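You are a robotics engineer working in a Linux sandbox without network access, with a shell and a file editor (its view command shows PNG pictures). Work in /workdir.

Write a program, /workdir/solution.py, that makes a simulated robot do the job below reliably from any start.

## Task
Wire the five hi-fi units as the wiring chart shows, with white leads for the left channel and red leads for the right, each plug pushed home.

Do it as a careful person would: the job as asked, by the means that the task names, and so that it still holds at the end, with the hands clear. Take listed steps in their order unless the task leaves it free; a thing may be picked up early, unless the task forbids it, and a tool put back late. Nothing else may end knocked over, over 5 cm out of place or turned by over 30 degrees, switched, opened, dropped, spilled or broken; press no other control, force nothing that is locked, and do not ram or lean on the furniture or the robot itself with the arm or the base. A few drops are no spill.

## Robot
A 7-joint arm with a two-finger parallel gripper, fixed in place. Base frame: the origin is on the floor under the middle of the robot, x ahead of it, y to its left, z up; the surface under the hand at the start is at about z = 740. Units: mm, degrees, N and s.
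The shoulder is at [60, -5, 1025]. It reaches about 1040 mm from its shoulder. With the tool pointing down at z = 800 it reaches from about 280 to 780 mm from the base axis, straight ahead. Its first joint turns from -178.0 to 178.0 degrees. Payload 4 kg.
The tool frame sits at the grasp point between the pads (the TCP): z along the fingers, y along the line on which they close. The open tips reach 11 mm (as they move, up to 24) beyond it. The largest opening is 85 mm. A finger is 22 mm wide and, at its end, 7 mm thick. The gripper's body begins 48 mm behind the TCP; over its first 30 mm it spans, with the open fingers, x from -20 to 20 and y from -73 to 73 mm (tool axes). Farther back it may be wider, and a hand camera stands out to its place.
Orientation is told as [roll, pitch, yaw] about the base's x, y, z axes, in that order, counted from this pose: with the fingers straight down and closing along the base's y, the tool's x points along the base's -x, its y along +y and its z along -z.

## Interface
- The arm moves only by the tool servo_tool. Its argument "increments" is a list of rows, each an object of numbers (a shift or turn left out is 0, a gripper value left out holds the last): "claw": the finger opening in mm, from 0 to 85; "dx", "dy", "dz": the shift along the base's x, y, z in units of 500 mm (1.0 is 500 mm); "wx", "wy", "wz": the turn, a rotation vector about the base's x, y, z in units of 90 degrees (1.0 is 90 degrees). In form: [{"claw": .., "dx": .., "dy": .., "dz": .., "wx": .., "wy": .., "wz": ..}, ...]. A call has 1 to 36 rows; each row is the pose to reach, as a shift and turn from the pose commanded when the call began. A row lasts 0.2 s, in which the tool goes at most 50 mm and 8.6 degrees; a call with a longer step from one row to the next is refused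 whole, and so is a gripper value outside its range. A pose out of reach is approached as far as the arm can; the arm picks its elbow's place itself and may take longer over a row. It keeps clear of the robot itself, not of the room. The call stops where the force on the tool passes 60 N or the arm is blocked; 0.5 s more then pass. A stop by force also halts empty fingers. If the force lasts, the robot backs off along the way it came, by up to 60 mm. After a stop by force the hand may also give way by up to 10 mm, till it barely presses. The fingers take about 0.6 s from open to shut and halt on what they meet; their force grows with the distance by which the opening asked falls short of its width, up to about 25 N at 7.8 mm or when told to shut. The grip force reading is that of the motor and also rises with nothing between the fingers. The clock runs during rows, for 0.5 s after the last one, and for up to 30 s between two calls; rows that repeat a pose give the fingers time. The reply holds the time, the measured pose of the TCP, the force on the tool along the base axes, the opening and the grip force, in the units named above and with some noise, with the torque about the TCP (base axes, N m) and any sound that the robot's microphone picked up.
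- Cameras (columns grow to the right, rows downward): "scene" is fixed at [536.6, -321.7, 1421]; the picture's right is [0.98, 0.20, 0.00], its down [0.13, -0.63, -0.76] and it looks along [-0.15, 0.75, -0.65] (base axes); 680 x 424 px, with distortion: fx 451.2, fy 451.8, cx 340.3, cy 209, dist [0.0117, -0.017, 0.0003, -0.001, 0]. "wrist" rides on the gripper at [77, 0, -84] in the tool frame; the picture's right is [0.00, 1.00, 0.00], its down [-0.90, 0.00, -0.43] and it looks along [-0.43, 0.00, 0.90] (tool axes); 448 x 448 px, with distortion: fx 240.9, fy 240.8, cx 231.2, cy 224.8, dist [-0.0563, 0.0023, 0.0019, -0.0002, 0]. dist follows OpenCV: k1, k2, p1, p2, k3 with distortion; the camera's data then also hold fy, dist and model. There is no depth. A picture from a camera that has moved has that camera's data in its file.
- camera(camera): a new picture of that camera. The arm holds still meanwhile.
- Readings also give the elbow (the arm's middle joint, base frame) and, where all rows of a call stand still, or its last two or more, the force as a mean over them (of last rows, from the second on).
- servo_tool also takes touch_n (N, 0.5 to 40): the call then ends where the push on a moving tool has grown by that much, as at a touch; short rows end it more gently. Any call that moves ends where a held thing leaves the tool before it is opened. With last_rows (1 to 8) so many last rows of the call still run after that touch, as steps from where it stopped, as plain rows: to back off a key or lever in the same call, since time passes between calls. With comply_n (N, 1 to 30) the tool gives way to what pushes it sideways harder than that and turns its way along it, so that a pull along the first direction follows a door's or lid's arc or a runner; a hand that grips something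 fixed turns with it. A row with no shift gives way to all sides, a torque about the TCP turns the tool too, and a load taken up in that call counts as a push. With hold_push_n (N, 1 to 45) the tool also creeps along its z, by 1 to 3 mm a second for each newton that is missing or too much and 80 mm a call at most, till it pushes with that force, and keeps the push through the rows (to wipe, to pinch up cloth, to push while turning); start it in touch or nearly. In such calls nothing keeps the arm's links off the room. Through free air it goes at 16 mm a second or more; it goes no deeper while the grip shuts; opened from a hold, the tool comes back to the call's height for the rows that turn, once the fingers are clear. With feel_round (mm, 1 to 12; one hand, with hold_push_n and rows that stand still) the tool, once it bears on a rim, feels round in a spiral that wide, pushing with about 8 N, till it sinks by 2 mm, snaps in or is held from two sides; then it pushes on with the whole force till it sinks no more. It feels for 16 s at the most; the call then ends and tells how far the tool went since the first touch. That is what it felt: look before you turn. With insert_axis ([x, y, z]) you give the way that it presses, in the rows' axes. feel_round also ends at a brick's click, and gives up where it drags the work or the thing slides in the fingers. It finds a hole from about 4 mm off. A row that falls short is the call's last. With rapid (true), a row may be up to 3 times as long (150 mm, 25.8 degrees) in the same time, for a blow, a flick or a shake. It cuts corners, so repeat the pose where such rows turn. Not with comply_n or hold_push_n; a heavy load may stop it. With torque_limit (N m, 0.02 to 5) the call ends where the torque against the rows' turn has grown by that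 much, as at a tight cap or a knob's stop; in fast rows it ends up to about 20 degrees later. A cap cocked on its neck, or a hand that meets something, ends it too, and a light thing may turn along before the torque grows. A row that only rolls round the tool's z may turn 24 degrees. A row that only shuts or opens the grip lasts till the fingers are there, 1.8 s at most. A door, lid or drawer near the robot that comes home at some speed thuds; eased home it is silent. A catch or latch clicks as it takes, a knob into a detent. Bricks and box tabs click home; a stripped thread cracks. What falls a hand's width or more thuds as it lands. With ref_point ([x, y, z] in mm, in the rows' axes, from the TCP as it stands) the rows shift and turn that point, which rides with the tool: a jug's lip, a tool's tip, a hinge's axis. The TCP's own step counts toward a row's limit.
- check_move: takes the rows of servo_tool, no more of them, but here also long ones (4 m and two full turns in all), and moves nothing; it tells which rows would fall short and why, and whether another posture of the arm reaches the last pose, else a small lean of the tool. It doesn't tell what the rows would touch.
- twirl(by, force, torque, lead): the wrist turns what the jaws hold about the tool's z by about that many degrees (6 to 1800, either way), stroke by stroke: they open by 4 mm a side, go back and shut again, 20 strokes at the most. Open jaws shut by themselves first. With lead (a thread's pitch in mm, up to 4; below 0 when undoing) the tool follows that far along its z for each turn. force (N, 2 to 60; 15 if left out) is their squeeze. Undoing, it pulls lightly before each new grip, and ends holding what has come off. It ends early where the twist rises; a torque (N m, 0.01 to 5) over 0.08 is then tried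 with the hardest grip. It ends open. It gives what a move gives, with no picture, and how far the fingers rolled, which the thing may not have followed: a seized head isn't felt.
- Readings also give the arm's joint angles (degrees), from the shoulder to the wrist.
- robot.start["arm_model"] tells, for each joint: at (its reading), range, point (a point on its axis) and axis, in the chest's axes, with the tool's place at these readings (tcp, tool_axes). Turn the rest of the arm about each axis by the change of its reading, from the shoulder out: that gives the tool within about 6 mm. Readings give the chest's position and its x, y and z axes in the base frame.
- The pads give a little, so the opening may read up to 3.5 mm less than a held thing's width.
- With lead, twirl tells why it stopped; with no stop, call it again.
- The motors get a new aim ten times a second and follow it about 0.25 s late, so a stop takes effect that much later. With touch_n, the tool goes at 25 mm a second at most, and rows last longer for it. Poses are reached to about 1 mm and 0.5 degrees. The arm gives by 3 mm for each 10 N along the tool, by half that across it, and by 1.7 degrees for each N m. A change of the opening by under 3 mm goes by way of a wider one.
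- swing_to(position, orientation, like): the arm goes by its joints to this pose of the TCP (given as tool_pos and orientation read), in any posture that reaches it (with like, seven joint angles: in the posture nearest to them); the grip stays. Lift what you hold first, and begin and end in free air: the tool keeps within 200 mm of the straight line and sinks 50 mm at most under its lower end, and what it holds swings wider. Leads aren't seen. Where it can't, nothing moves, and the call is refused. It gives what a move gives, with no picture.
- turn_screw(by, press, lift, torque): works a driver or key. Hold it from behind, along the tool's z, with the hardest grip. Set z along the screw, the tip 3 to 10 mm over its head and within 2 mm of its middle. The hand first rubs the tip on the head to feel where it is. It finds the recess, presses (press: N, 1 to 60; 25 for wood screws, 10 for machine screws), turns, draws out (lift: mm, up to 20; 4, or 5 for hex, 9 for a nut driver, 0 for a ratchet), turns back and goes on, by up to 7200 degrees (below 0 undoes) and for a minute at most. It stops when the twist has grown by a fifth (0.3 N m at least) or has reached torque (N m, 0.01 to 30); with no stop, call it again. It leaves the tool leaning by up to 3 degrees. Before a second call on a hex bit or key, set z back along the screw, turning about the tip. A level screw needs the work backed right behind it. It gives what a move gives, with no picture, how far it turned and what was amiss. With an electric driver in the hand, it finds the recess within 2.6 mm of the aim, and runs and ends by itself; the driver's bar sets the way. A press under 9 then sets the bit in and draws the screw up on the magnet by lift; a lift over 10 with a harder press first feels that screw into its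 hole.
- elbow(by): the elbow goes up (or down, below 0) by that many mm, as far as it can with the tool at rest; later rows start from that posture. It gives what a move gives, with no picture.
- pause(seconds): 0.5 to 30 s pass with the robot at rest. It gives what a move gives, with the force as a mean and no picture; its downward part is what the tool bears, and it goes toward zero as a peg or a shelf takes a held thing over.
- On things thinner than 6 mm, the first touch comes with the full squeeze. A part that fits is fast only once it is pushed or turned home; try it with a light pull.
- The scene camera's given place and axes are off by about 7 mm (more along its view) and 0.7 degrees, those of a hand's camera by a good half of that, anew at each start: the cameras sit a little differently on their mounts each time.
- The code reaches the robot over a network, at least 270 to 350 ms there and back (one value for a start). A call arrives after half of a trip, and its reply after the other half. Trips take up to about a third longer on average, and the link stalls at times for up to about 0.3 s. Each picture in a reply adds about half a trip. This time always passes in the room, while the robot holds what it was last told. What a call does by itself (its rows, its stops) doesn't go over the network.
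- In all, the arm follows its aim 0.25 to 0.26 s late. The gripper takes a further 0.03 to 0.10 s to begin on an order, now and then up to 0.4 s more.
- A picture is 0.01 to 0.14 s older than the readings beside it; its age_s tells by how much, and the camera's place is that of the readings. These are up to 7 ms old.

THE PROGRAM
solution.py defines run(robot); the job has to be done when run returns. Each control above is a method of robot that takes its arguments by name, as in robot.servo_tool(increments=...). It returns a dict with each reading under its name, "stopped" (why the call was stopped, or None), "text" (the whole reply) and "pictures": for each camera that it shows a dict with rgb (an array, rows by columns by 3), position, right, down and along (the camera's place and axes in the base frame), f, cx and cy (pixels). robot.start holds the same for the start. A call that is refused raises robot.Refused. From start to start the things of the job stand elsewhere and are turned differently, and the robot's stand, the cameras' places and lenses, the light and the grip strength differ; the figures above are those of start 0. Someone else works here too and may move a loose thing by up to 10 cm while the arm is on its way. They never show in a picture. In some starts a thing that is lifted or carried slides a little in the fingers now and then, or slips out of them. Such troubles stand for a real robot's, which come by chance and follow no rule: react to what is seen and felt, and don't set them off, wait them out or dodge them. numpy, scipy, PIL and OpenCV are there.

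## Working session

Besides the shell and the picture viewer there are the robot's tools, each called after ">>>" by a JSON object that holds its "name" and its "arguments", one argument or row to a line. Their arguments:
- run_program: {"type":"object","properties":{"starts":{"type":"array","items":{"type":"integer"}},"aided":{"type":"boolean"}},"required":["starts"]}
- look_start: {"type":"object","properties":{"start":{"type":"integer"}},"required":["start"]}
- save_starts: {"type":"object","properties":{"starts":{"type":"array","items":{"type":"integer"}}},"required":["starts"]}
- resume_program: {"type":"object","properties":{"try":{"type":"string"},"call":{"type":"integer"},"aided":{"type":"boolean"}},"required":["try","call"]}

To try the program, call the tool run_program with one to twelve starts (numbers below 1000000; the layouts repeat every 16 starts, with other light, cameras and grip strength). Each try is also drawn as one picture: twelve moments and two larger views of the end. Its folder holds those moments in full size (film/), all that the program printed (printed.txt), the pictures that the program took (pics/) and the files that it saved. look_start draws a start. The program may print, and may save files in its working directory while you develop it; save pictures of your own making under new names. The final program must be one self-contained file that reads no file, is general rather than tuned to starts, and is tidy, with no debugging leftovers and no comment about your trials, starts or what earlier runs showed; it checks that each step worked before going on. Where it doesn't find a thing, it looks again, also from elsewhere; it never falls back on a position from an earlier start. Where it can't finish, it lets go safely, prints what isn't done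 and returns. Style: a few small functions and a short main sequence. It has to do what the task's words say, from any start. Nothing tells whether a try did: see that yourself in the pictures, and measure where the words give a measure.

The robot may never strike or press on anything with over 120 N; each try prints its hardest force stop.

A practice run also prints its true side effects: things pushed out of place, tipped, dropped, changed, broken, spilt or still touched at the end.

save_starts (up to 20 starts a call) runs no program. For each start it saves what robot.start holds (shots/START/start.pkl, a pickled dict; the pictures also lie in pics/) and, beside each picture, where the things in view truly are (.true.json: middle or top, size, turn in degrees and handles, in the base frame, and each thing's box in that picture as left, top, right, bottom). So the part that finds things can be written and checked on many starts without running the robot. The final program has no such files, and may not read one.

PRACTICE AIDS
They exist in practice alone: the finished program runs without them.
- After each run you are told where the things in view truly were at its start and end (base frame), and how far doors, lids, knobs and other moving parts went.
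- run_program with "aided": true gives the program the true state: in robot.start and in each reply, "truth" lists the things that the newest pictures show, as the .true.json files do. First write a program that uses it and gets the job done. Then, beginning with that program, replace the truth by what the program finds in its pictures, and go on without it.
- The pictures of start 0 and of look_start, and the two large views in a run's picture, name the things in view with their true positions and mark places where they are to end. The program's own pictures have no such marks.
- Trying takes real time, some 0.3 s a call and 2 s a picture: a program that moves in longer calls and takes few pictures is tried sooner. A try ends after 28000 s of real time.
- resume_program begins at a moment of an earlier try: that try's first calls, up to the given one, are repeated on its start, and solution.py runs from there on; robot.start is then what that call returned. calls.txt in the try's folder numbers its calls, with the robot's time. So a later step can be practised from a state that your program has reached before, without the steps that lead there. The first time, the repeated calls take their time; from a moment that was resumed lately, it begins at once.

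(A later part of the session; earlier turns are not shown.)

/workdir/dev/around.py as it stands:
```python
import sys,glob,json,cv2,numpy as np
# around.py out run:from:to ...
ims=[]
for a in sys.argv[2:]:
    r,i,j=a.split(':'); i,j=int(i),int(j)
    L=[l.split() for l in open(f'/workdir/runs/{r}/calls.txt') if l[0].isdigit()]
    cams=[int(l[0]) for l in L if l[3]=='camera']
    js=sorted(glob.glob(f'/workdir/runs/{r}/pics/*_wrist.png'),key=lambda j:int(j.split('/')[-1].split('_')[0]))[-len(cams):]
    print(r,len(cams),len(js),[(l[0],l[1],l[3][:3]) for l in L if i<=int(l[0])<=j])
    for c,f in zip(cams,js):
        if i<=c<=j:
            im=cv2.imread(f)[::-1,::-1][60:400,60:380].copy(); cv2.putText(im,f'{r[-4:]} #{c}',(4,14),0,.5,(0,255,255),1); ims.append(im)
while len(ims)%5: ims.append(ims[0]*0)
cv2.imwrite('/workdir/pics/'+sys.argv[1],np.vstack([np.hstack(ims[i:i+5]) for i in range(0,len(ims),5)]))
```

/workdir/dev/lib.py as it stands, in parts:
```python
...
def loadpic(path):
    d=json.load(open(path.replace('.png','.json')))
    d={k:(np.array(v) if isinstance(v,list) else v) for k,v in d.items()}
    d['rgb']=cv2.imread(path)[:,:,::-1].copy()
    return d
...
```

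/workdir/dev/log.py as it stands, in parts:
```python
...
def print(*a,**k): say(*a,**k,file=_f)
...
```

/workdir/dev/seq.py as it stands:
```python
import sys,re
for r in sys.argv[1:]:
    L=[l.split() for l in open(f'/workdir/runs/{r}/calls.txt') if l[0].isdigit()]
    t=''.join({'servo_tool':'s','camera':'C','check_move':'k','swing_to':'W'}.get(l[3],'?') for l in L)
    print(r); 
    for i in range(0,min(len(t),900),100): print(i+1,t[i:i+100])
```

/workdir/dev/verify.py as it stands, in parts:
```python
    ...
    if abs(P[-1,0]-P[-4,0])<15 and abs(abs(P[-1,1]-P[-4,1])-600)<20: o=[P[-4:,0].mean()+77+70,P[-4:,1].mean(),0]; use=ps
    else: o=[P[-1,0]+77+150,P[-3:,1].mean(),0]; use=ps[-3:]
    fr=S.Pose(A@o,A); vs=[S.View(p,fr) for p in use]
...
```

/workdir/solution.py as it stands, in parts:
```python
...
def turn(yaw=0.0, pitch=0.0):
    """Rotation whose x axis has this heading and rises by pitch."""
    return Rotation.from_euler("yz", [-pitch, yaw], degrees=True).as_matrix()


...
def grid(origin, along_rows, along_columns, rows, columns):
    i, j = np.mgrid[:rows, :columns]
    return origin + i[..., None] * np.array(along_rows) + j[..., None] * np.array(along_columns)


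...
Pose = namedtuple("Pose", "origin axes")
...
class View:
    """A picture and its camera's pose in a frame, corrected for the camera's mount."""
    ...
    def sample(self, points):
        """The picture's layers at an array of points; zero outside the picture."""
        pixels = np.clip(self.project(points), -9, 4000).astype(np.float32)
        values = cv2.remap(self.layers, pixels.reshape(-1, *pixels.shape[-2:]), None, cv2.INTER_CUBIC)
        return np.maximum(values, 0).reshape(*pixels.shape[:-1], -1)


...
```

>>> {"name": "run_program", "arguments": {
  "starts": [4812,4813,4814,4815,6403,6411,6404,6409,6415,6401,6406,6408]
}}

```text
start 4812: the program ran to its end; ended at 1147 s after 693 calls; force stops 0; side effects: none; picture: runs/031_start4812/film.png
truly, at the start (base frame, mm): white jack lead middle [376.0, -92.0, 743.0]; white jack plug middle [497.0, -63.0, 747.0], turned 94.0 degrees; white jack plug middle [500.0, -103.0, 747.0], turned 94.0 degrees; red jack lead middle [369.0, -154.0, 743.0]; red jack plug middle [493.0, -139.0, 747.0], turned 87.0 degrees; red jack plug middle [491.0, -179.0, 747.0], turned 88.0 degrees; white jack lead middle [380.0, 65.0, 743.0]; white jack plug middle [488.0, 125.0, 747.0], turned 110.0 degrees; white jack plug middle [502.0, 88.0, 747.0], turned 110.0 degrees; red jack lead middle [328.0, 36.0, 744.0]; red jack plug middle [452.0, 38.0, 747.0], turned 85.0 degrees; red jack plug middle [448.0, -2.0, 747.0], turned 82.0 degrees; white jack lead middle [386.0, -225.0, 744.0]; white jack plug middle [510.0, -214.0, 747.0], turned 86.0 degrees; white jack plug middle [507.0, -253.0, 747.0], turned 82.0 degrees; red jack lead middle [424.0, -270.0, 743.0]
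truly, at the end (base frame, mm): white jack lead middle [465.0, -47.0, 757.0]; white jack plug middle [585.0, -3.0, 774.0], turned 90.0 degrees; white jack plug middle [585.0, -95.0, 774.0], turned 90.0 degrees; red jack lead middle [465.0, -79.0, 758.0]; red jack plug middle [585.0, -33.0, 774.0], turned 90.0 degrees; red jack plug middle [585.0, -125.0, 774.0], turned 90.0 degrees; white jack lead middle [483.0, -34.0, 763.0]; white jack plug middle [585.0, 88.0, 774.0], turned 90.0 degrees; white jack plug middle [585.0, -155.0, 774.0], turned 90.0 degrees; red jack lead middle [483.0, -61.0, 764.0]; red jack plug middle [585.0, 58.0, 774.0], turned 90.0 degrees; red jack plug middle [585.0, -184.0, 774.0], turned 89.0 degrees; white jack lead middle [473.0, -307.0, 758.0]; white jack plug middle [585.0, -215.0, 774.0], turned 90.0 degrees; white jack plug middle [585.0, -398.0, 774.0], turned 90.0 degrees; red jack lead middle [472.0, -337.0, 757.0]
All sixteen plugs are home.

start 4813: the program ran to its end; ended at 1115 s after 585 calls; force stops 0; side effects: none; picture: runs/031_start4813/film.png
truly, at the start (base frame, mm): white jack lead middle [385.0, 25.0, 743.0]; white jack plug middle [509.0, 36.0, 747.0], turned 86.0 degrees; white jack plug middle [506.0, -4.0, 747.0], turned 86.0 degrees; red jack lead middle [395.0, -44.0, 743.0]; red jack plug middle [519.0, -41.0, 747.0], turned 82.0 degrees; red jack plug middle [513.0, -81.0, 747.0], turned 82.0 degrees; white jack lead middle [429.0, 160.0, 743.0]; white jack plug middle [527.0, 238.0, 747.0], turned 119.0 degrees; white jack plug middle [545.0, 202.0, 747.0], turned 119.0 degrees; red jack lead middle [352.0, 159.0, 745.0]; red jack plug middle [473.0, 127.0, 747.0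], turned 65.0 degrees; red jack plug middle [456.0, 91.0, 747.0], turned 66.0 degrees; white jack lead middle [389.0, -142.0, 743.0]; white jack plug middle [512.0, -122.0, 747.0], turned 90.0 degrees; white jack plug middle [512.0, -163.0, 747.0], turned 90.0 degrees; red jack lead middle [366.0, -225.0, 745.0]
truly, at the end (base frame, mm): white jack lead middle [465.0, 46.0, 757.0]; white jack plug middle [585.0, 97.0, 774.0], turned 90.0 degrees; white jack plug middle [585.0, 5.0, 774.0], turned 90.0 degrees; red jack lead middle [465.0, 19.0, 757.0]; red jack plug middle [585.0, 66.0, 774.0], turned 90.0 degrees; red jack plug middle [585.0, -25.0, 774.0], turned 89.0 degrees; white jack lead middle [483.0, 66.0, 764.0]; white jack plug middle [585.0, 188.0, 774.0], turned 90.0 degrees; white jack plug middle [585.0, -55.0, 774.0], turned 90.0 degrees; red jack lead middle [485.0, 38.0, 764.0]; red jack plug middle [585.0, 158.0, 774.0], turned 90.0 degrees; red jack plug middle [585.0, -85.0, 774.0], turned 90.0 degrees; white jack lead middle [473.0, -206.0, 757.0]; white jack plug middle [585.0, -115.0, 774.0], turned 89.0 degrees; white jack plug middle [585.0, -298.0, 774.0], turned 89.0 degrees; red jack lead middle [472.0, -238.0, 761.0]
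Trying again: the plug sits badly in the fingers.
Trying again: the plug did not go in.
All sixteen plugs are home.

start 4814: the program ran to its end; ended at 1098 s after 665 calls; force stops 0; side effects: none; picture: runs/031_start4814/film.png
truly, at the start (base frame, mm): white jack lead middle [345.0, -70.0, 743.0]; white jack plug middle [469.0, -58.0, 747.0], turned 87.0 degrees; white jack plug middle [466.0, -98.0, 747.0], turned 87.0 degrees; red jack lead middle [405.0, -149.0, 743.0]; red jack plug middle [530.0, -144.0, 747.0], turned 83.0 degrees; red jack plug middle [525.0, -184.0, 747.0], turned 83.0 degrees; white jack lead middle [426.0, 134.0, 743.0]; white jack plug middle [548.0, 159.0, 747.0], turned 93.0 degrees; white jack plug middle [549.0, 119.0, 747.0], turned 93.0 degrees; red jack lead middle [393.0, -8.0, 743.0]; red jack plug middle [514.0, 21.0, 747.0], turned 94.0 degrees; red jack plug middle [517.0, -20.0, 747.0], turned 94.0 degrees; white jack lead middle [350.0, -223.0, 743.0]; white jack plug middle [474.0, -223.0, 747.0], turned 81.0 degrees; white jack plug middle [468.0, -263.0, 747.0], turned 81.0 degrees; red jack lead middle [411.0, -322.0, 743.0]
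truly, at the end (base frame, mm): white jack lead middle [482.0, -22.0, 767.0]; white jack plug middle [585.0, -3.0, 774.0], turned 90.0 degrees; white jack plug middle [585.0, -95.0, 774.0], turned 90.0 degrees; red jack lead middle [464.0, -79.0, 758.0]; red jack plug middle [585.0, -33.0, 774.0], turned 90.0 degrees; red jack plug middle [585.0, -125.0, 774.0], turned 89.0 degrees; white jack lead middle [483.0, -28.0, 783.0]; white jack plug middle [585.0, 88.0, 774.0], turned 90.0 degrees; white jack plug middle [585.0, -155.0, 774.0], turned 90.0 degrees; red jack lead middle [483.0, -62.0, 766.0]; red jack plug middle [585.0, 58.0, 774.0], turned 90.0 degrees; red jack plug middle [585.0, -185.0, 774.0], turned 90.0 degrees; white jack lead middle [472.0, -305.0, 757.0]; white jack plug middle [585.0, -215.0, 774.0], turned 91.0 degrees; white jack plug middle [585.0, -397.0, 774.0], turned 89.0 degrees; red jack lead middle [472.0, -334.0, 762.0]
All sixteen plugs are home.

start 4815: the program ran to its end; ended at 1299 s after 791 calls; force stops 0; side effects: none; picture: runs/031_start4815/film.png
truly, at the start (base frame, mm): white jack lead middle [275.0, -5.0, 743.0]; white jack plug middle [403.0, -6.0, 747.0], turned 86.0 degrees; white jack plug middle [390.0, -42.0, 747.0], turned 81.0 degrees; red jack lead middle [337.0, -95.0, 743.0]; red jack plug middle [460.0, -92.0, 747.0], turned 84.0 degrees; red jack plug middle [457.0, -132.0, 747.0], turned 80.0 degrees; white jack lead middle [375.0, 120.0, 743.0]; white jack plug middle [494.0, 158.0, 747.0], turned 98.0 degrees; white jack plug middle [499.0, 118.0, 747.0], turned 98.0 degrees; red jack lead middle [383.0, 28.0, 743.0]; red jack plug middle [504.0, 39.0, 747.0],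 turned 91.0 degrees; red jack plug middle [505.0, -1.0, 747.0], turned 91.0 degrees; white jack lead middle [330.0, -205.0, 743.0]; white jack plug middle [451.0, -174.0, 747.0], turned 95.0 degrees; white jack plug middle [454.0, -214.0, 747.0], turned 95.0 degrees; red jack lead middle [337.0, -283.0, 743.0]
truly, at the end (base frame, mm): white jack lead middle [415.0, 4.0, 756.0]; white jack plug middle [535.0, 47.0, 774.0], turned 90.0 degrees; white jack plug middle [535.0, -45.0, 774.0], turned 90.0 degrees; red jack lead middle [415.0, -33.0, 757.0]; red jack plug middle [535.0, 17.0, 774.0], turned 90.0 degrees; red jack plug middle [535.0, -75.0, 774.0], turned 89.0 degrees; white jack lead middle [433.0, 17.0, 763.0]; white jack plug middle [535.0, 138.0, 774.0], turned 90.0 degrees; white jack plug middle [535.0, -105.0, 774.0], turned 89.0 degrees; red jack lead middle [431.0, -10.0, 764.0]; red jack plug middle [535.0, 108.0, 774.0], turned 90.0 degrees; red jack plug middle [535.0, -135.0, 774.0], turned 89.0 degrees; white jack lead middle [422.0, -256.0, 758.0]; white jack plug middle [535.0, -165.0, 774.0], turned 89.0 degrees; white jack plug middle [535.0, -348.0, 774.0], turned 89.0 degrees; red jack lead middle [422.0, -286.0, 761.0]
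All sixteen plugs are home.

start 6403: the program ran to its end; ended at 1291 s after 737 calls; force stops 0; side effects: none; picture: runs/031_start6403/film.png
truly, at the start (base frame, mm): white jack lead middle [304.0, 32.0, 743.0]; white jack plug middle [427.0, 48.0, 747.0], turned 89.0 degrees; white jack plug middle [426.0, 8.0, 747.0], turned 88.0 degrees; red jack lead middle [285.0, -55.0, 743.0]; red jack plug middle [407.0, -32.0, 747.0], turned 91.0 degrees; red jack plug middle [408.0, -73.0, 747.0], turned 91.0 degrees; white jack lead middle [338.0, 169.0, 743.0]; white jack plug middle [443.0, 236.0, 747.0], turned 114.0 degrees; white jack plug middle [459.0, 199.0, 747.0], turned 111.0 degrees; red jack lead middle [301.0, 51.0, 748.0]; red jack plug middle [409.0, 108.0, 747.0], turned -61.0 degrees; red jack plug middle [420.0, 63.0, 747.0], turned -88.0 degrees; white jack lead middle [330.0, -138.0, 743.0]; white jack plug middle [451.0, -108.0, 747.0], turned 95.0 degrees; white jack plug middle [454.0, -148.0, 747.0], turned 95.0 degrees; red jack lead middle [296.0, -238.0, 743.0]
truly, at the end (base frame, mm): white jack lead middle [416.0, 44.0, 758.0]; white jack plug middle [535.0, 97.0, 774.0], turned 90.0 degrees; white jack plug middle [535.0, 5.0, 774.0], turned 90.0 degrees; red jack lead middle [415.0, 20.0, 757.0]; red jack plug middle [535.0, 67.0, 774.0], turned 90.0 degrees; red jack plug middle [535.0, -25.0, 774.0], turned 89.0 degrees; white jack lead middle [433.0, 67.0, 763.0]; white jack plug middle [535.0, 188.0, 774.0], turned 90.0 degrees; white jack plug middle [535.0, -55.0, 774.0], turned 89.0 degrees; red jack lead middle [454.0, 36.0, 768.0]; red jack plug middle [535.0, 158.0, 774.0], turned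 -90.0 degrees; red jack plug middle [535.0, -84.0, 774.0], turned -91.0 degrees; white jack lead middle [422.0, -206.0, 758.0]; white jack plug middle [535.0, -115.0, 774.0], turned 90.0 degrees; white jack plug middle [535.0, -298.0, 774.0], turned 89.0 degrees; red jack lead middle [422.0, -236.0, 760.0]
All sixteen plugs are home.

start 6411: the program ran to its end; ended at 1024 s after 570 calls; force stops 0; side effects: none; picture: runs/031_start6411/film.png
truly, at the start (base frame, mm): white jack lead middle [267.0, 361.0, 744.0]; white jack plug middle [344.0, 458.0, 747.0], turned 137.0 degrees; white jack plug middle [368.0, 431.0, 747.0], turned 133.0 degrees; red jack lead middle [365.0, 346.0, 743.0]; red jack plug middle [441.0, 445.0, 747.0], turned 133.0 degrees; red jack plug middle [468.0, 415.0, 747.0], turned 133.0 degrees; white jack lead middle [121.0, 542.0, 743.0]; white jack plug middle [220.0, 618.0, 747.0], turned 118.0 degrees; white jack plug middle [239.0, 582.0, 747.0], turned 118.0 degrees; red jack lead middle [249.0, 409.0, 744.0]; red jack plug middle [285.0, 527.0, 747.0], turned 153.0 degrees; red jack plug middle [322.0, 510.0, 747.0], turned 152.0 degrees; white jack lead middle [408.0, 257.0, 743.0]; white jack plug middle [469.0, 365.0, 747.0], turned 141.0 degrees; white jack plug middle [500.0, 340.0, 747.0], turned 141.0 degrees; red jack lead middle [463.0, 230.0, 743.0]
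truly, at the end (base frame, mm): white jack lead middle [329.0, 470.0, 757.0]; white jack plug middle [381.0, 588.0, 774.0], turned 135.0 degrees; red jack lead middle [349.0, 449.0, 757.0]; red jack plug middle [402.0, 567.0, 774.0], turned 135.0 degrees; white jack lead middle [330.0, 494.0, 763.0]; white jack plug middle [316.0, 653.0, 774.0], turned 135.0 degrees; red jack lead middle [351.0, 473.0, 765.0]; red jack plug middle [337.0, 631.0, 774.0], turned 135.0 degrees; red jack plug middle [509.0, 460.0, 774.0], turned 135.0 degrees; white jack lead middle [516.0, 294.0, 757.0]; white jack plug middle [530.0, 439.0, 774.0], turned 134.0 degrees; white jack plug middle [659.0, 309.0, 774.0], turned 134.0 degrees; red jack lead middle [537.0, 272.0, 759.0]; red jack plug middle [552.0, 417.0, 774.0], turned 135.0 degrees; red jack plug middle [681.0, 288.0, 774.0], turned 135.0 degrees; white jack lead middle [575.0, 254.0, 755.0]
All sixteen plugs are home.

start 6404: the program ran to its end; ended at 1320 s after 807 calls; force stops 0; side effects: none; picture: runs/031_start6404/film.png
truly, at the start (base frame, mm): white jack lead middle [281.0, 297.0, 743.0]; white jack plug middle [347.0, 403.0, 747.0], turned 139.0 degrees; white jack plug middle [377.0, 377.0, 747.0], turned 139.0 degrees; red jack lead middle [367.0, 271.0, 743.0]; red jack plug middle [436.0, 374.0, 747.0], turned 137.0 degrees; red jack plug middle [466.0, 346.0, 747.0], turned 137.0 degrees; white jack lead middle [96.0, 425.0, 743.0]; white jack plug middle [208.0, 478.0, 747.0], turned 106.0 degrees; white jack plug middle [219.0, 439.0, 747.0], turned 106.0 degrees; red jack lead middle [233.0, 413.0, 743.0]; red jack plug middle [293.0, 524.0, 747.0], turned 133.0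 degrees; red jack plug middle [321.0, 495.0, 747.0], turned 133.0 degrees; white jack lead middle [402.0, 205.0, 743.0]; white jack plug middle [475.0, 306.0, 747.0], turned 135.0 degrees; white jack plug middle [503.0, 277.0, 747.0], turned 135.0 degrees; red jack lead middle [473.0, 195.0, 743.0]
truly, at the end (base frame, mm): white jack lead middle [332.0, 417.0, 765.0]; white jack plug middle [445.0, 453.0, 774.0], turned 135.0 degrees; red jack lead middle [350.0, 376.0, 766.0]; red jack plug middle [466.0, 431.0, 774.0], turned 134.0 degrees; white jack lead middle [332.0, 422.0, 770.0]; white jack plug middle [488.0, 410.0, 774.0], turned 135.0 degrees; red jack lead middle [350.0, 401.0, 767.0]; red jack plug middle [509.0, 389.0, 774.0], turned 135.0 degrees; white jack lead middle [514.0, 224.0, 761.0]; white jack plug middle [530.0, 368.0, 774.0], turned 135.0 degrees; white jack plug middle [660.0, 238.0, 774.0], turned 135.0 degrees; red jack lead middle [537.0, 202.0, 757.0]; red jack plug middle [552.0, 346.0, 774.0], turned 135.0 degrees; red jack plug middle [681.0, 217.0, 774.0], turned 136.0 degrees; white jack lead middle [568.0, 166.0, 759.0]; white jack plug middle [595.0, 303.0, 774.0], turned 135.0 degrees
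Trying again: the fingers came down on something.
Trying again: the plug did not go in.
All sixteen plugs are home.

start 6409: the program ran to its end; ended at 907 s after 473 calls; force stops 0; side effects: none; picture: runs/031_start6409/film.png
truly, at the start (base frame, mm): white jack lead middle [284.0, -322.0, 743.0]; white jack plug middle [384.0, -395.0, 747.0], turned 44.0 degrees; white jack plug middle [355.0, -423.0, 747.0], turned 44.0 degrees; red jack lead middle [263.0, -404.0, 743.0]; red jack plug middle [354.0, -489.0, 747.0], turned 37.0 degrees; red jack plug middle [322.0, -514.0, 747.0], turned 37.0 degrees; white jack lead middle [550.0, -234.0, 743.0]; white jack plug middle [645.0, -318.0, 747.0], turned 30.0 degrees; white jack plug middle [610.0, -338.0, 747.0], turned 30.0 degrees; red jack lead middle [439.0, -264.0, 743.0]; red jack plug middle [499.0, -373.0, 747.0], turned 19.0 degrees; red jack plug middle [461.0, -386.0, 747.0], turned 19.0 degrees; white jack lead middle [170.0, -449.0, 743.0]; white jack plug middle [272.0, -520.0, 747.0], turned 46.0 degrees; white jack plug middle [244.0, -549.0, 747.0], turned 46.0 degrees; red jack lead middle [114.0, -497.0, 743.0]
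truly, at the end (base frame, mm): white jack lead middle [363.0, -365.0, 757.0]; white jack plug middle [482.0, -416.0, 774.0], turned 45.0 degrees; white jack plug middle [417.0, -481.0, 774.0], turned 45.0 degrees; red jack lead middle [343.0, -385.0, 757.0]; red jack plug middle [461.0, -437.0, 774.0], turned 45.0 degrees; red jack plug middle [396.0, -502.0, 774.0], turned 45.0 degrees; white jack lead middle [385.0, -368.0, 764.0]; white jack plug middle [546.0, -352.0, 774.0], turned 45.0 degrees; white jack plug middle [375.0, -523.0, 774.0], turned 45.0 degrees; red jack lead middle [368.0, -386.0, 763.0]; red jack plug middle [525.0, -373.0, 774.0], turned 46.0 degrees; red jack plug middle [353.0, -544.0, 774.0], turned 45.0 degrees; white jack lead middle [188.0, -551.0, 758.0]; white jack plug middle [332.0, -566.0, 774.0], turned 45.0 degrees; white jack plug middle [203.0, -695.0, 774.0], turned 44.0 degrees; red jack lead middle [171.0, -570.0, 760.0]
All sixteen plugs are home.

start 6415: the program ran to its end; ended at 1240 s after 706 calls; force stops 0; side effects: none; picture: runs/031_start6415/film.png
truly, at the start (base frame, mm): white jack lead middle [275.0, -5.0, 743.0]; white jack plug middle [403.0, -6.0, 747.0], turned 86.0 degrees; white jack plug middle [390.0, -42.0, 747.0], turned 81.0 degrees; red jack lead middle [337.0, -95.0, 743.0]; red jack plug middle [460.0, -91.0, 747.0], turned 84.0 degrees; red jack plug middle [457.0, -132.0, 747.0], turned 80.0 degrees; white jack lead middle [375.0, 120.0, 743.0]; white jack plug middle [494.0, 158.0, 747.0], turned 98.0 degrees; white jack plug middle [499.0, 118.0, 747.0], turned 98.0 degrees; red jack lead middle [383.0, 28.0, 743.0]; red jack plug middle [504.0, 39.0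, 747.0], turned 91.0 degrees; red jack plug middle [505.0, -1.0, 747.0], turned 91.0 degrees; white jack lead middle [330.0, -205.0, 743.0]; white jack plug middle [451.0, -174.0, 747.0], turned 95.0 degrees; white jack plug middle [454.0, -214.0, 747.0], turned 95.0 degrees; red jack lead middle [337.0, -283.0, 743.0]
truly, at the end (base frame, mm): white jack lead middle [436.0, 44.0, 759.0]; white jack plug middle [535.0, 47.0, 774.0], turned 90.0 degrees; white jack plug middle [535.0, -45.0, 774.0], turned 90.0 degrees; red jack lead middle [426.0, -62.0, 765.0]; red jack plug middle [535.0, 16.0, 774.0], turned 91.0 degrees; red jack plug middle [535.0, -75.0, 774.0], turned 90.0 degrees; white jack lead middle [445.0, 16.0, 768.0]; white jack plug middle [535.0, 138.0, 774.0], turned 90.0 degrees; white jack plug middle [535.0, -105.0, 774.0], turned 90.0 degrees; red jack lead middle [434.0, -9.0, 759.0]; red jack plug middle [535.0, 108.0, 774.0], turned 90.0 degrees; red jack plug middle [535.0, -135.0, 774.0], turned 90.0 degrees; white jack lead middle [422.0, -257.0, 758.0]; white jack plug middle [535.0, -165.0, 774.0], turned 90.0 degrees; white jack plug middle [535.0, -348.0, 774.0], turned 90.0 degrees; red jack lead middle [422.0, -285.0, 760.0]
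Trying again: the fingers do not hold the right thing.
All sixteen plugs are home.

start 6401: the program ran to its end; ended at 873 s after 477 calls; force stops 0; side effects: none; picture: runs/031_start6401/film.png
truly, at the start (base frame, mm): white jack lead middle [340.0, 245.0, 743.0]; white jack plug middle [424.0, 337.0, 747.0], turned 128.0 degrees; red jack lead middle [430.0, 208.0, 743.0]; red jack plug middle [504.0, 308.0, 747.0], turned 134.0 degrees; red jack plug middle [532.0, 279.0, 747.0], turned 134.0 degrees; white jack lead middle [186.0, 297.0, 743.0]; white jack plug middle [265.0, 394.0, 747.0], turned 131.0 degrees; white jack plug middle [292.0, 364.0, 747.0], turned 131.0 degrees; red jack lead middle [307.0, 349.0, 743.0]; red jack plug middle [373.0, 457.0, 747.0], turned 124.0 degrees; red jack plug middle [395.0, 423.0, 747.0], turned 124.0 degrees; white jack lead middle [514.0, 149.0, 744.0]; white jack plug middle [578.0, 263.0, 747.0], turned 143.0 degrees; white jack plug middle [602.0, 227.0, 747.0], turned 144.0 degrees; red jack lead middle [540.0, 102.0, 744.0]; red jack plug middle [621.0, 187.0, 747.0], turned 124.0 degrees
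truly, at the end (base frame, mm): white jack lead middle [398.0, 330.0, 757.0]; white jack plug middle [451.0, 447.0, 774.0], turned 135.0 degrees; white jack plug middle [516.0, 382.0, 774.0], turned 134.0 degrees; red jack lead middle [419.0, 309.0, 757.0]; red jack plug middle [473.0, 425.0, 774.0], turned 135.0 degrees; red jack plug middle [537.0, 361.0, 774.0], turned 134.0 degrees; white jack lead middle [401.0, 353.0, 763.0]; white jack plug middle [387.0, 511.0, 774.0], turned 135.0 degrees; white jack plug middle [559.0, 339.0, 774.0], turned 135.0 degrees; red jack lead middle [430.0, 327.0, 762.0]; red jack plug middle [408.0, 490.0, 774.0], turned 135.0 degrees; red jack plug middle [580.0, 318.0, 774.0], turned 134.0 degrees; white jack lead middle [586.0, 153.0, 758.0]; white jack plug middle [601.0, 297.0, 774.0], turned 134.0 degrees; white jack plug middle [730.0, 168.0, 774.0], turned 134.0 degrees; red jack lead middle [604.0, 135.0, 759.0]
All sixteen plugs are home.

start 6406: the program ran to its end; ended at 1195 s after 692 calls; force stops 0; side effects: none; picture: runs/031_start6406/film.png
truly, at the start (base frame, mm): white jack lead middle [392.0, -130.0, 743.0]; white jack plug middle [515.0, -117.0, 747.0], turned 87.0 degrees; white jack plug middle [513.0, -157.0, 747.0], turned 87.0 degrees; red jack lead middle [382.0, -210.0, 743.0]; red jack plug middle [505.0, -190.0, 747.0], turned 90.0 degrees; red jack plug middle [505.0, -230.0, 747.0], turned 90.0 degrees; white jack lead middle [332.0, -23.0, 745.0]; white jack plug middle [429.0, 62.0, 747.0], turned 127.0 degrees; white jack plug middle [444.0, 18.0, 747.0], turned 123.0 degrees; red jack lead middle [415.0, 11.0, 743.0]; red jack plug middle [539.0,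 15.0, 747.0], turned 82.0 degrees; red jack plug middle [534.0, -24.0, 747.0], turned 83.0 degrees; white jack lead middle [342.0, -289.0, 743.0]; white jack plug middle [465.0, -277.0, 747.0], turned 86.0 degrees; white jack plug middle [463.0, -317.0, 747.0], turned 86.0 degrees; red jack lead middle [393.0, -372.0, 743.0]
truly, at the end (base frame, mm): white jack lead middle [465.0, -102.0, 757.0]; white jack plug middle [585.0, -53.0, 774.0], turned 90.0 degrees; white jack plug middle [585.0, -145.0, 774.0], turned 90.0 degrees; red jack lead middle [465.0, -127.0, 757.0]; red jack plug middle [585.0, -83.0, 774.0], turned 90.0 degrees; red jack plug middle [585.0, -174.0, 774.0], turned 89.0 degrees; white jack lead middle [483.0, -84.0, 764.0]; white jack plug middle [585.0, 38.0, 774.0], turned 90.0 degrees; white jack plug middle [585.0, -205.0, 774.0], turned 90.0 degrees; red jack lead middle [482.0, -112.0, 762.0]; red jack plug middle [585.0, 8.0, 774.0], turned 90.0 degrees; red jack plug middle [585.0, -235.0, 774.0], turned 89.0 degrees; white jack lead middle [473.0, -356.0, 756.0]; white jack plug middle [585.0, -265.0, 774.0], turned 89.0 degrees; white jack plug middle [585.0, -447.0, 774.0], turned 89.0 degrees; red jack lead middle [472.0, -385.0, 759.0]
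Trying again: the plug is not where it was.
Trying again: the plug is not where it was.
All sixteen plugs are home.

start 6408: the program ran to its end; ended at 1093 s after 658 calls; force stops 0; side effects: none; picture: runs/031_start6408/film.png
truly, at the start (base frame, mm): white jack lead middle [409.0, -112.0, 743.0]; white jack plug middle [534.0, -109.0, 747.0], turned 82.0 degrees; white jack plug middle [528.0, -148.0, 747.0], turned 82.0 degrees; red jack lead middle [352.0, -226.0, 743.0]; red jack plug middle [473.0, -197.0, 747.0], turned 94.0 degrees; red jack plug middle [476.0, -237.0, 747.0], turned 94.0 degrees; white jack lead middle [314.0, 25.0, 743.0]; white jack plug middle [437.0, 44.0, 747.0], turned 89.0 degrees; white jack plug middle [437.0, 4.0, 747.0], turned 89.0 degrees; red jack lead middle [434.0, -17.0, 743.0]; red jack plug middle [550.0, 33.0, 747.0], turned 88.0 degrees; red jack plug middle [549.0, -7.0, 747.0], turned 88.0 degrees; white jack lead middle [380.0, -296.0, 743.0]; white jack plug middle [502.0, -271.0, 747.0], turned 92.0 degrees; white jack plug middle [504.0, -311.0, 747.0], turned 92.0 degrees; red jack lead middle [362.0, -372.0, 743.0]
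truly, at the end (base frame, mm): white jack lead middle [465.0, -98.0, 757.0]; white jack plug middle [585.0, -53.0, 774.0], turned 90.0 degrees; white jack plug middle [585.0, -145.0, 774.0], turned 90.0 degrees; red jack lead middle [464.0, -128.0, 758.0]; red jack plug middle [585.0, -83.0, 774.0], turned 90.0 degrees; red jack plug middle [585.0, -175.0, 774.0], turned 89.0 degrees; white jack lead middle [483.0, -84.0, 764.0]; white jack plug middle [585.0, 38.0, 774.0], turned 90.0 degrees; white jack plug middle [585.0, -205.0, 774.0], turned 90.0 degrees; red jack lead middle [486.0, -119.0, 758.0]; red jack plug middle [585.0, 8.0, 774.0], turned 91.0 degrees; red jack plug middle [585.0, -234.0, 774.0], turned 89.0 degrees; white jack lead middle [473.0, -355.0, 757.0]; white jack plug middle [585.0, -265.0, 774.0], turned 89.0 degrees; white jack plug middle [585.0, -447.0, 774.0], turned 89.0 degrees; red jack lead middle [472.0, -386.0, 762.0]
All sixteen plugs are home.
```

```bash
cd /workdir && python3 - <<'EOF'
s=open('dev/verify.py').read()
s=s.replace("    else: o=","    elif abs(P[-1,0]-P[-2,0])>30 and len(P)>6: o=[P[-7:-4,0].max()+77+150,P[-7:-4,1].mean(),0]; use=ps\n    else: o=")
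open('dev/verify.py','w').write(s)
EOF
python3 dev/verify.py v1.png 031_start481{2,3,4,5} 031_start64{03,11}; python3 dev/verify.py v2.png 031_start64{04,09,15,01,06,08}; python3 dev/verify.py v3.png 030_start480{8,9}
```

```text
(no output)
```

View /workdir/pics/v1.png

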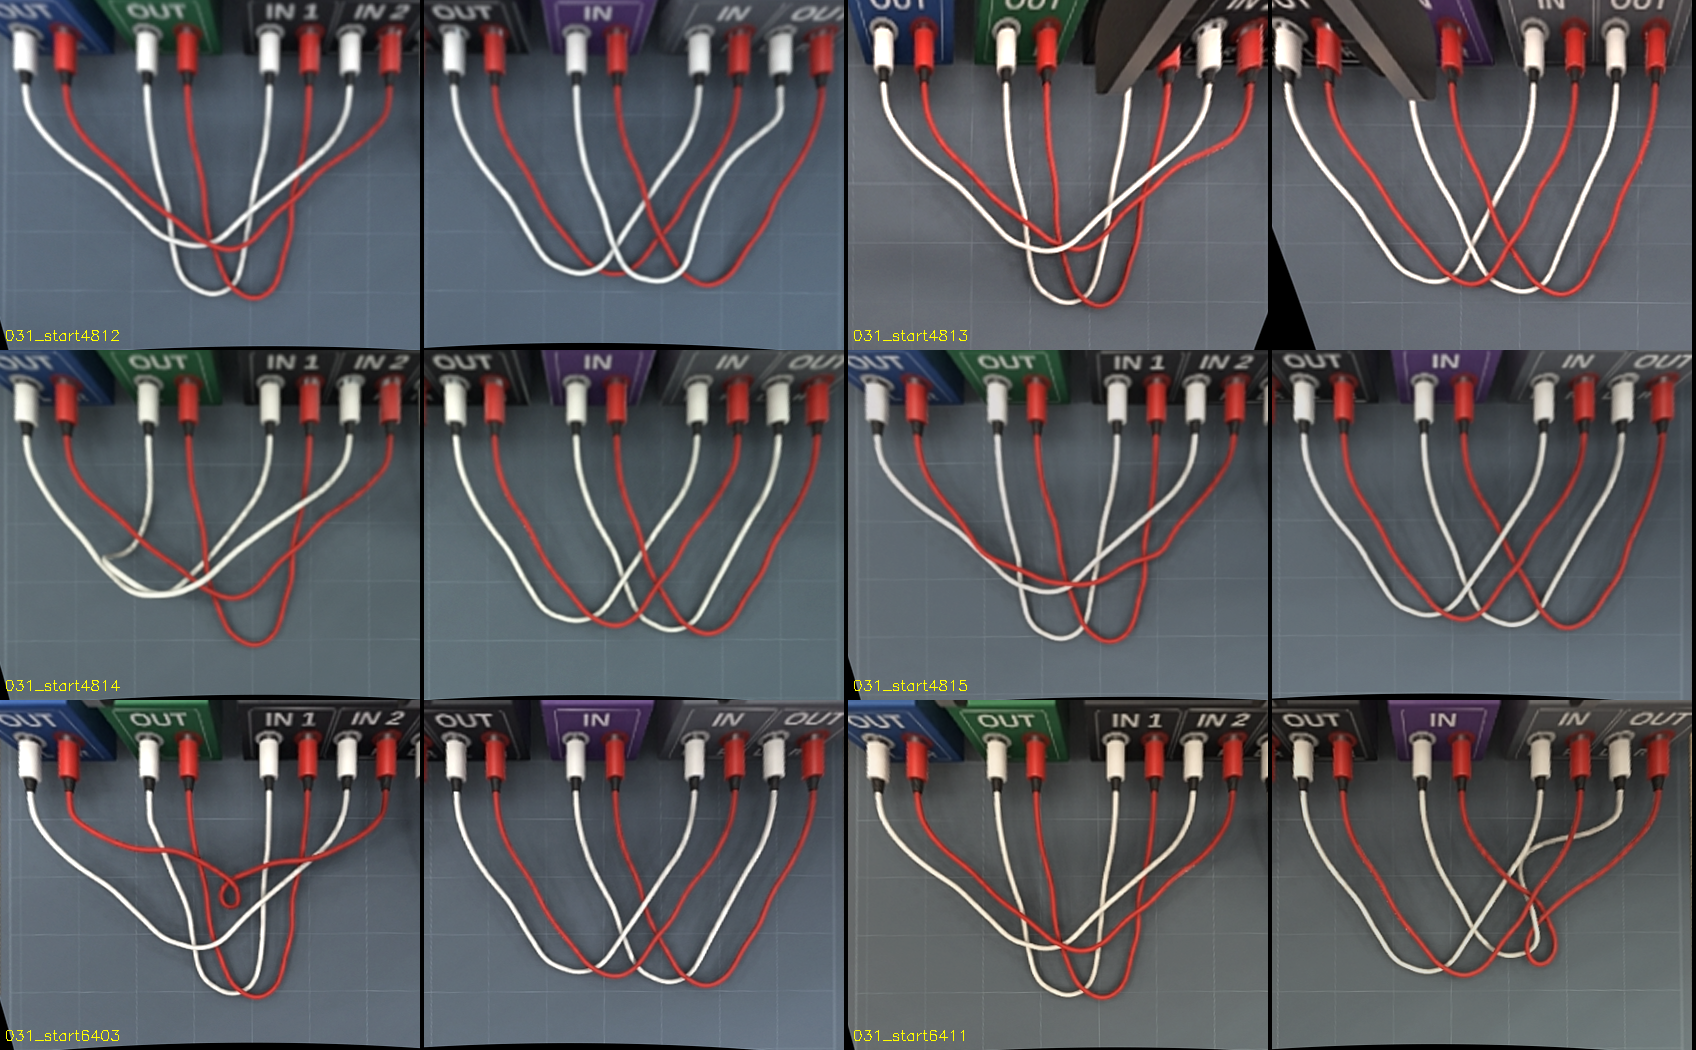

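View /workdir/pics/v2.png

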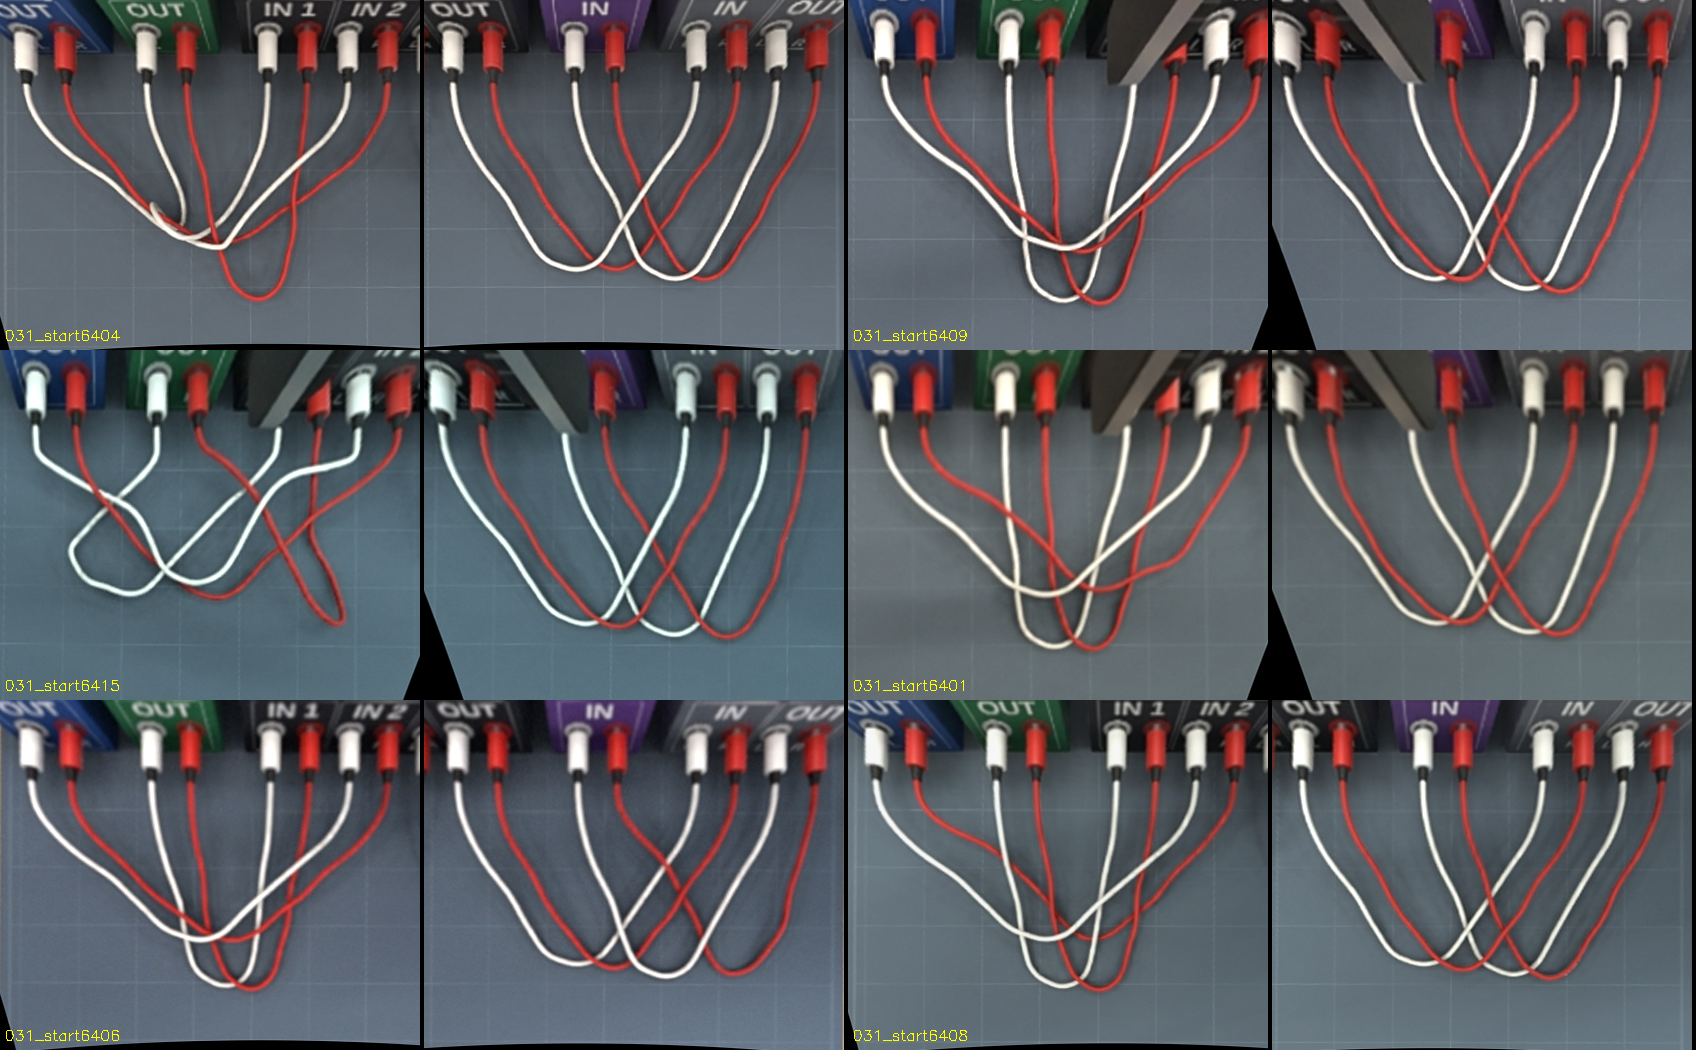

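```bash
cd /workdir && python3 - <<'EOF'
import glob,cv2,numpy as np,json
fs=sorted(glob.glob('runs/031_start6404/pics/*_wrist.png'),key=lambda j:int(j.split('/')[-1].split('_')[0]))[-7:]
import sys; sys.path.insert(0,'dev'); from lib import loadpic
import solution as S
fr=S.Pose(np.array([524.3,381.4,0]),S.turn(45)); ims=[]
for f in fs:
    v=S.View(loadpic(f),fr)
    if v.eye[1]>-30:
        ims.append(np.ascontiguousarray(v.sample(S.grid([10,310,760.],[-.4,0,0],[0,-.4,0],560,760)).clip(0,255).astype(np.uint8)[:,:,::-1]))
print(len(ims)); cv2.imwrite('pics/a.png',np.vstack([np.hstack(ims[:2]),np.hstack(ims[2:4])]))
EOF
```

```text
4
```

View /workdir/pics/a.png

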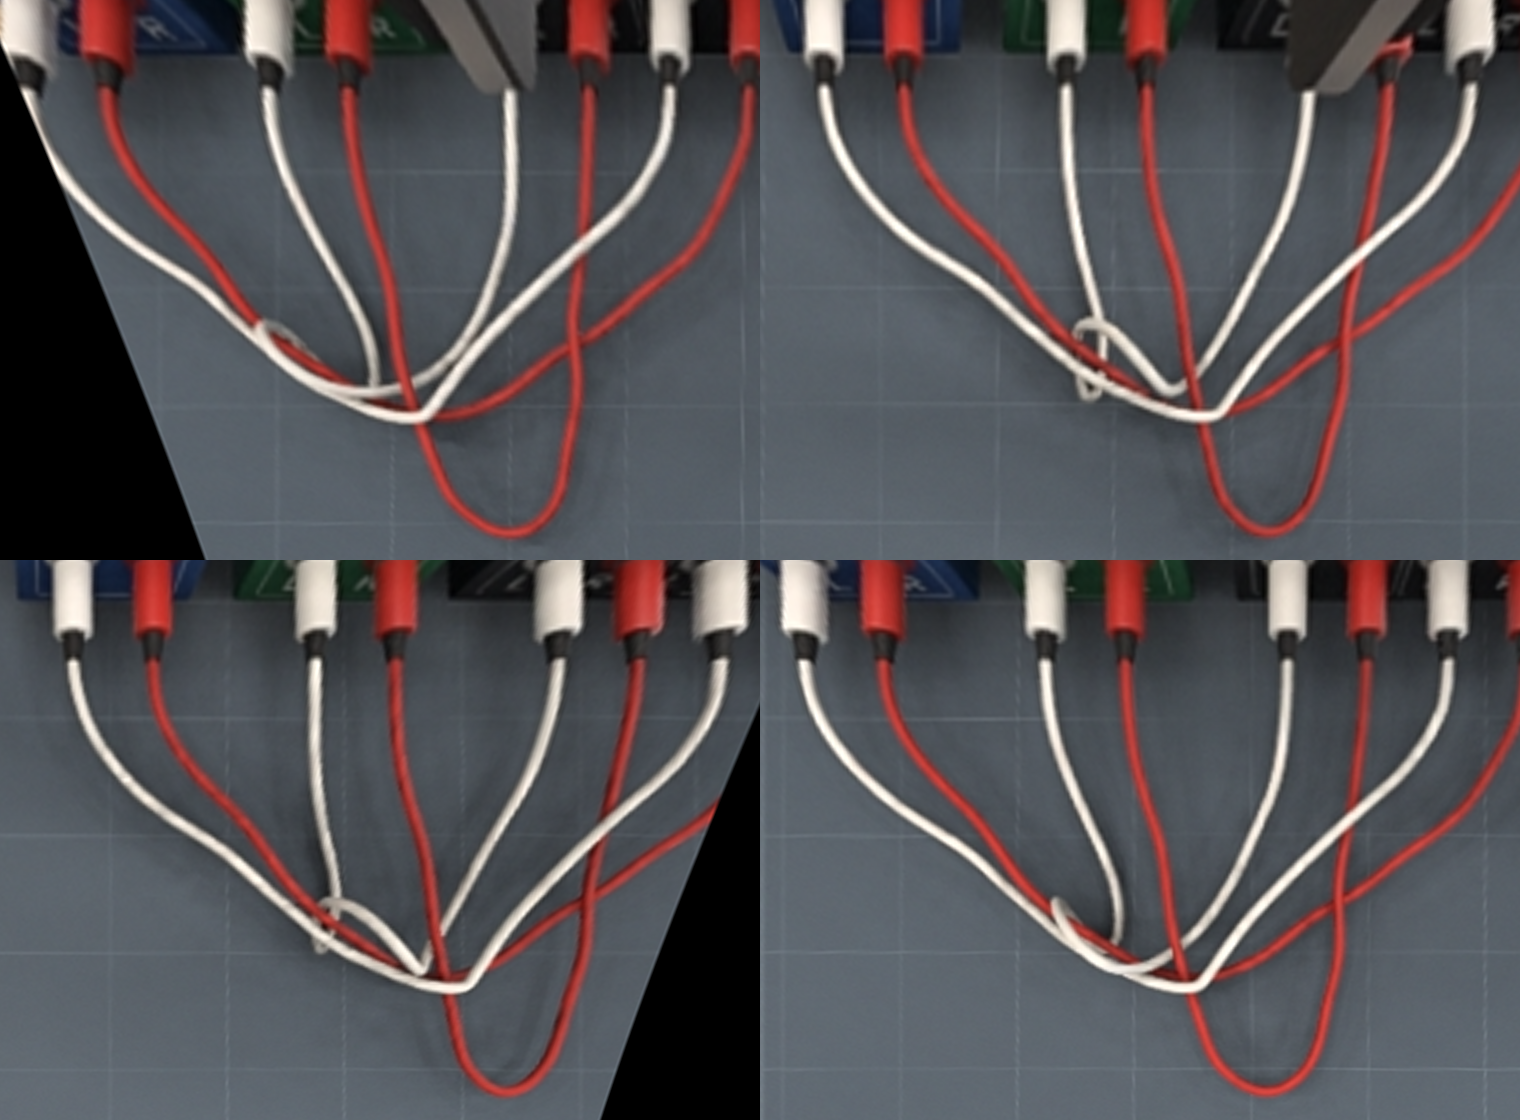

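```bash
cd /workdir && grep -c "Trying" runs/03[01]_*/printed.txt | grep -v ":0"; cat runs/03[01]_*/printed.txt | sort | uniq -c; python3 dev/seq.py 031_start4813 031_start6415 031_start6406 031_start6404; grep -nE "#|print\(|open\(|import " solution.py | grep -v "^[0-9]*:# ---"; awk 'length>120' solution.py | wc -l; cmp solution.py runs/031_start6408/solution.py && cmp solution.py runs/030_start4800/solution.py && echo identical
python3 - <<'EOF'
import ast,re
s=open('/workdir/solution.py').read(); t=ast.parse(s)
names=[n.name for n in ast.walk(t) if isinstance(n,(ast.FunctionDef,ast.ClassDef))]+[x.id for n in t.body if isinstance(n,ast.Assign) for tg in n.targets for x in ast.walk(tg) if isinstance(x,ast.Name)]
print('unused:',[n for n in names if len(re.findall(r'\b'+n+r'\b',s))<2])
EOF
```

```text
runs/030_start4803/printed.txt:2
runs/030_start4811/printed.txt:1
runs/031_start4813/printed.txt:2
runs/031_start6404/printed.txt:2
runs/031_start6406/printed.txt:2
runs/031_start6415/printed.txt:1
     24 All sixteen plugs are home.
      1 Trying again: the fingers came down on something.
      3 Trying again: the fingers do not hold the right thing.
      3 Trying again: the plug did not go in.
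      2 Trying again: the plug is not where it was.
      1 Trying again: the plug sits badly in the fingers.
031_start4813
1 sWksCksCksCksCksCksCksCksCksCksCksCksCksCksCksCksCkssssssssksCksCksCksCkssssCsssksCksCksCksCksssssCs
101 ssksCksCksCksCkssssCsssksCksCksCksCkssssCsssksCksCksCksCkssssssCsssksCksCksCksCkssssssCssssssksCksCk
201 sCksCksCksCksCksCkssssssCssCssCssCssCssCssssssssksCksCksCksCksCksCksCkssssssssksCksCksCksCksssssCsss
301 ksCksCksCksCkssssCsssksCksCksCksCkssssCsssksCksCksCksCkssssssssksCksCksCksCkssssCsssksCksCksCksCksss
401 ssCsssksCksCksCksCkssssssssksCksCksCksCkssssCsssksCksCksCksCkssssCsssksCksCksCksCkkssssssssksCksCksC
501 ksCkssssCsssksCksCksCksCkssssCsssksCksCksCksCksssssCsssksCksCksCksCkssssCsssksCksCksC
031_start6415
1 sWksCksCksCksCksCksCksCksCksCksCksCksCksCksCksCksCkssssssssksCksCksCksCkssssssssksCksCksCksCkssssCss
101 sksCksCksCksCkssssCsssksCksCksCksCkssssCsssksCksCksCksCksssssCsssksCksCksCksCkssssssssksCksCksCksCks
201 sssCsssksCksCksCksCksssssCsssksCksCksCksCksssssCsssksCksCksCksCkssssCsssksCksCksCkksCkssssssssksCksC
301 ksCkksCkssssssssksCksCksCkksCkssssssssksCksCksCksCkssssCsssksCksCksCksCkssssssCsssksCksCksCkksCkksss
401 sssssksCksCksCkksCkssssssksCksCksCksCksCksCksCkksCksssssssssksCksCksCkksCksssssssssksCksCksCkksCksss
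501 sssssssksCksCksCksCksCksCksCkksCksssssssssksCksCksCkksCksssssssssksCksCksCksCkssssCsssksCksCksCksCks
601 ssssCsssksCksCksCksCkssssCsssksCksCksCksCkssssCsssksCksCksCksCkkssssssCsssksCksCksCksCkssssssCsssksC
701 ksCksC
031_start6406
1 sWksCksCksCksCksCksCksCksCksCksCksCksCksCksCksCksCkssssCsssksCksCksCksCkssssCsssksCksCksCksCkssssCss
101 sksCksCksCkksCksCksCksCksCkssssCsssksCksCksCkksCksCksCksCksCkssssCsssksCksCksCksCkkssssssssksCksCksC
201 kksCksCksCksCksCkssssCsssksCksCksCkksCksCksCksCksCssksCksCksCkksCksCksCksCksCkssssssCssCsssksCksCksC
301 ksCkssssCsssksCksCksCksCkssssssssksCksCksCksCkkssssssssksCksCksCksCkkssssssssksCksCksCksCksCksCkksCk
401 sCkssssssssksCksCksCksCksCksCkksCksCkssssCsssksCksCksCksCssksCksCksCksCksCksCkksCksCkssssCsssksCksCk
501 sCksCkssssssssssksCksCksCksCkssssCsssksCksCksCksCkssssCsssksCksCksCksCkssssCsssksCksCksCksCksCksCkks
601 CksCksssssCsssksCksCksCksCkssssCsssksCksCksCksCksCksCkksCksCksssssCsssksCksCksCksCksCksCkksC
031_start6404
1 sWksCksCksCksCksCksCksCksCksCksCksCksCksCksCksCksCkssssCsssksCksCksCksCkssssssssksCksCksCksCkssssssC
101 sssksCksCksCksCksCksCksCksCkssssCsssksCksCksCksCksCksCksCksCkssssCsssksCksCksCksCksCksCksCksCkssssCs
201 ssksCksCksCksCksCksCksCksCkssssCsssksCksCksCksCksCksCksCksCkssssCsssksCksCksCksCksCksCksCksCksssssks
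301 CksCksCksCksCksCksCksCkssssssCsCsCsCsCsCsssssssksCksCksCksCksCksCksCkssssssssksCksCksCksCksCksCksCks
401 CkssssssCssCsCssCsssksCksCksCksCksCksCksCksCkssssssssksCksCksCksCksCksCksCksCkssssssssksCksCksCksCks
501 CksCksCksCkssssssssksCksCksCksCksCksCksCksCkssssCsssksCksCksCksCksCksCksCksCkssssCsssksCksCksCksCksC
601 ksCksCksCkssssCsssksCksCksCksCksCksCksCksCkssssCsssksCksCksCksCksCksCksCksCkssssssCsssksCksCksCksCks
701 CksCksCksCkssssCsssksCksCksCksCksCksCksCksCkssssCsssksCksCksCksCksCksCksCksCksssssCsssksCksCksCksCks
801 CksCksC
6:import copy
7:import itertools
8:from collections import namedtuple
10:import cv2
11:import numpy as np
12:from scipy import ndimage
13:from scipy.optimize import least_squares, linear_sum_assignment
14:from scipy.spatial.distance import cdist
15:from scipy.spatial.transform import Rotation
393:            print(f"Looking again: {trouble}.")
1068:            print(f"Trying again: {trouble}.")
1079:        print("Not done: " + ", ".join(map(" ".join, undone)) if undone else "All sixteen plugs are home.")
1081:        print(f"Not done: no lead is wired, because {trouble}.")
0
identical
unused: ['run']
```

```bash
cd /workdir && python3 dev/around.py a.png 031_start4813:187:189 031_start4813:224:240 031_start6404:322:335 030_start4811:535:552 >/dev/null
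```

```text
(no output)
```

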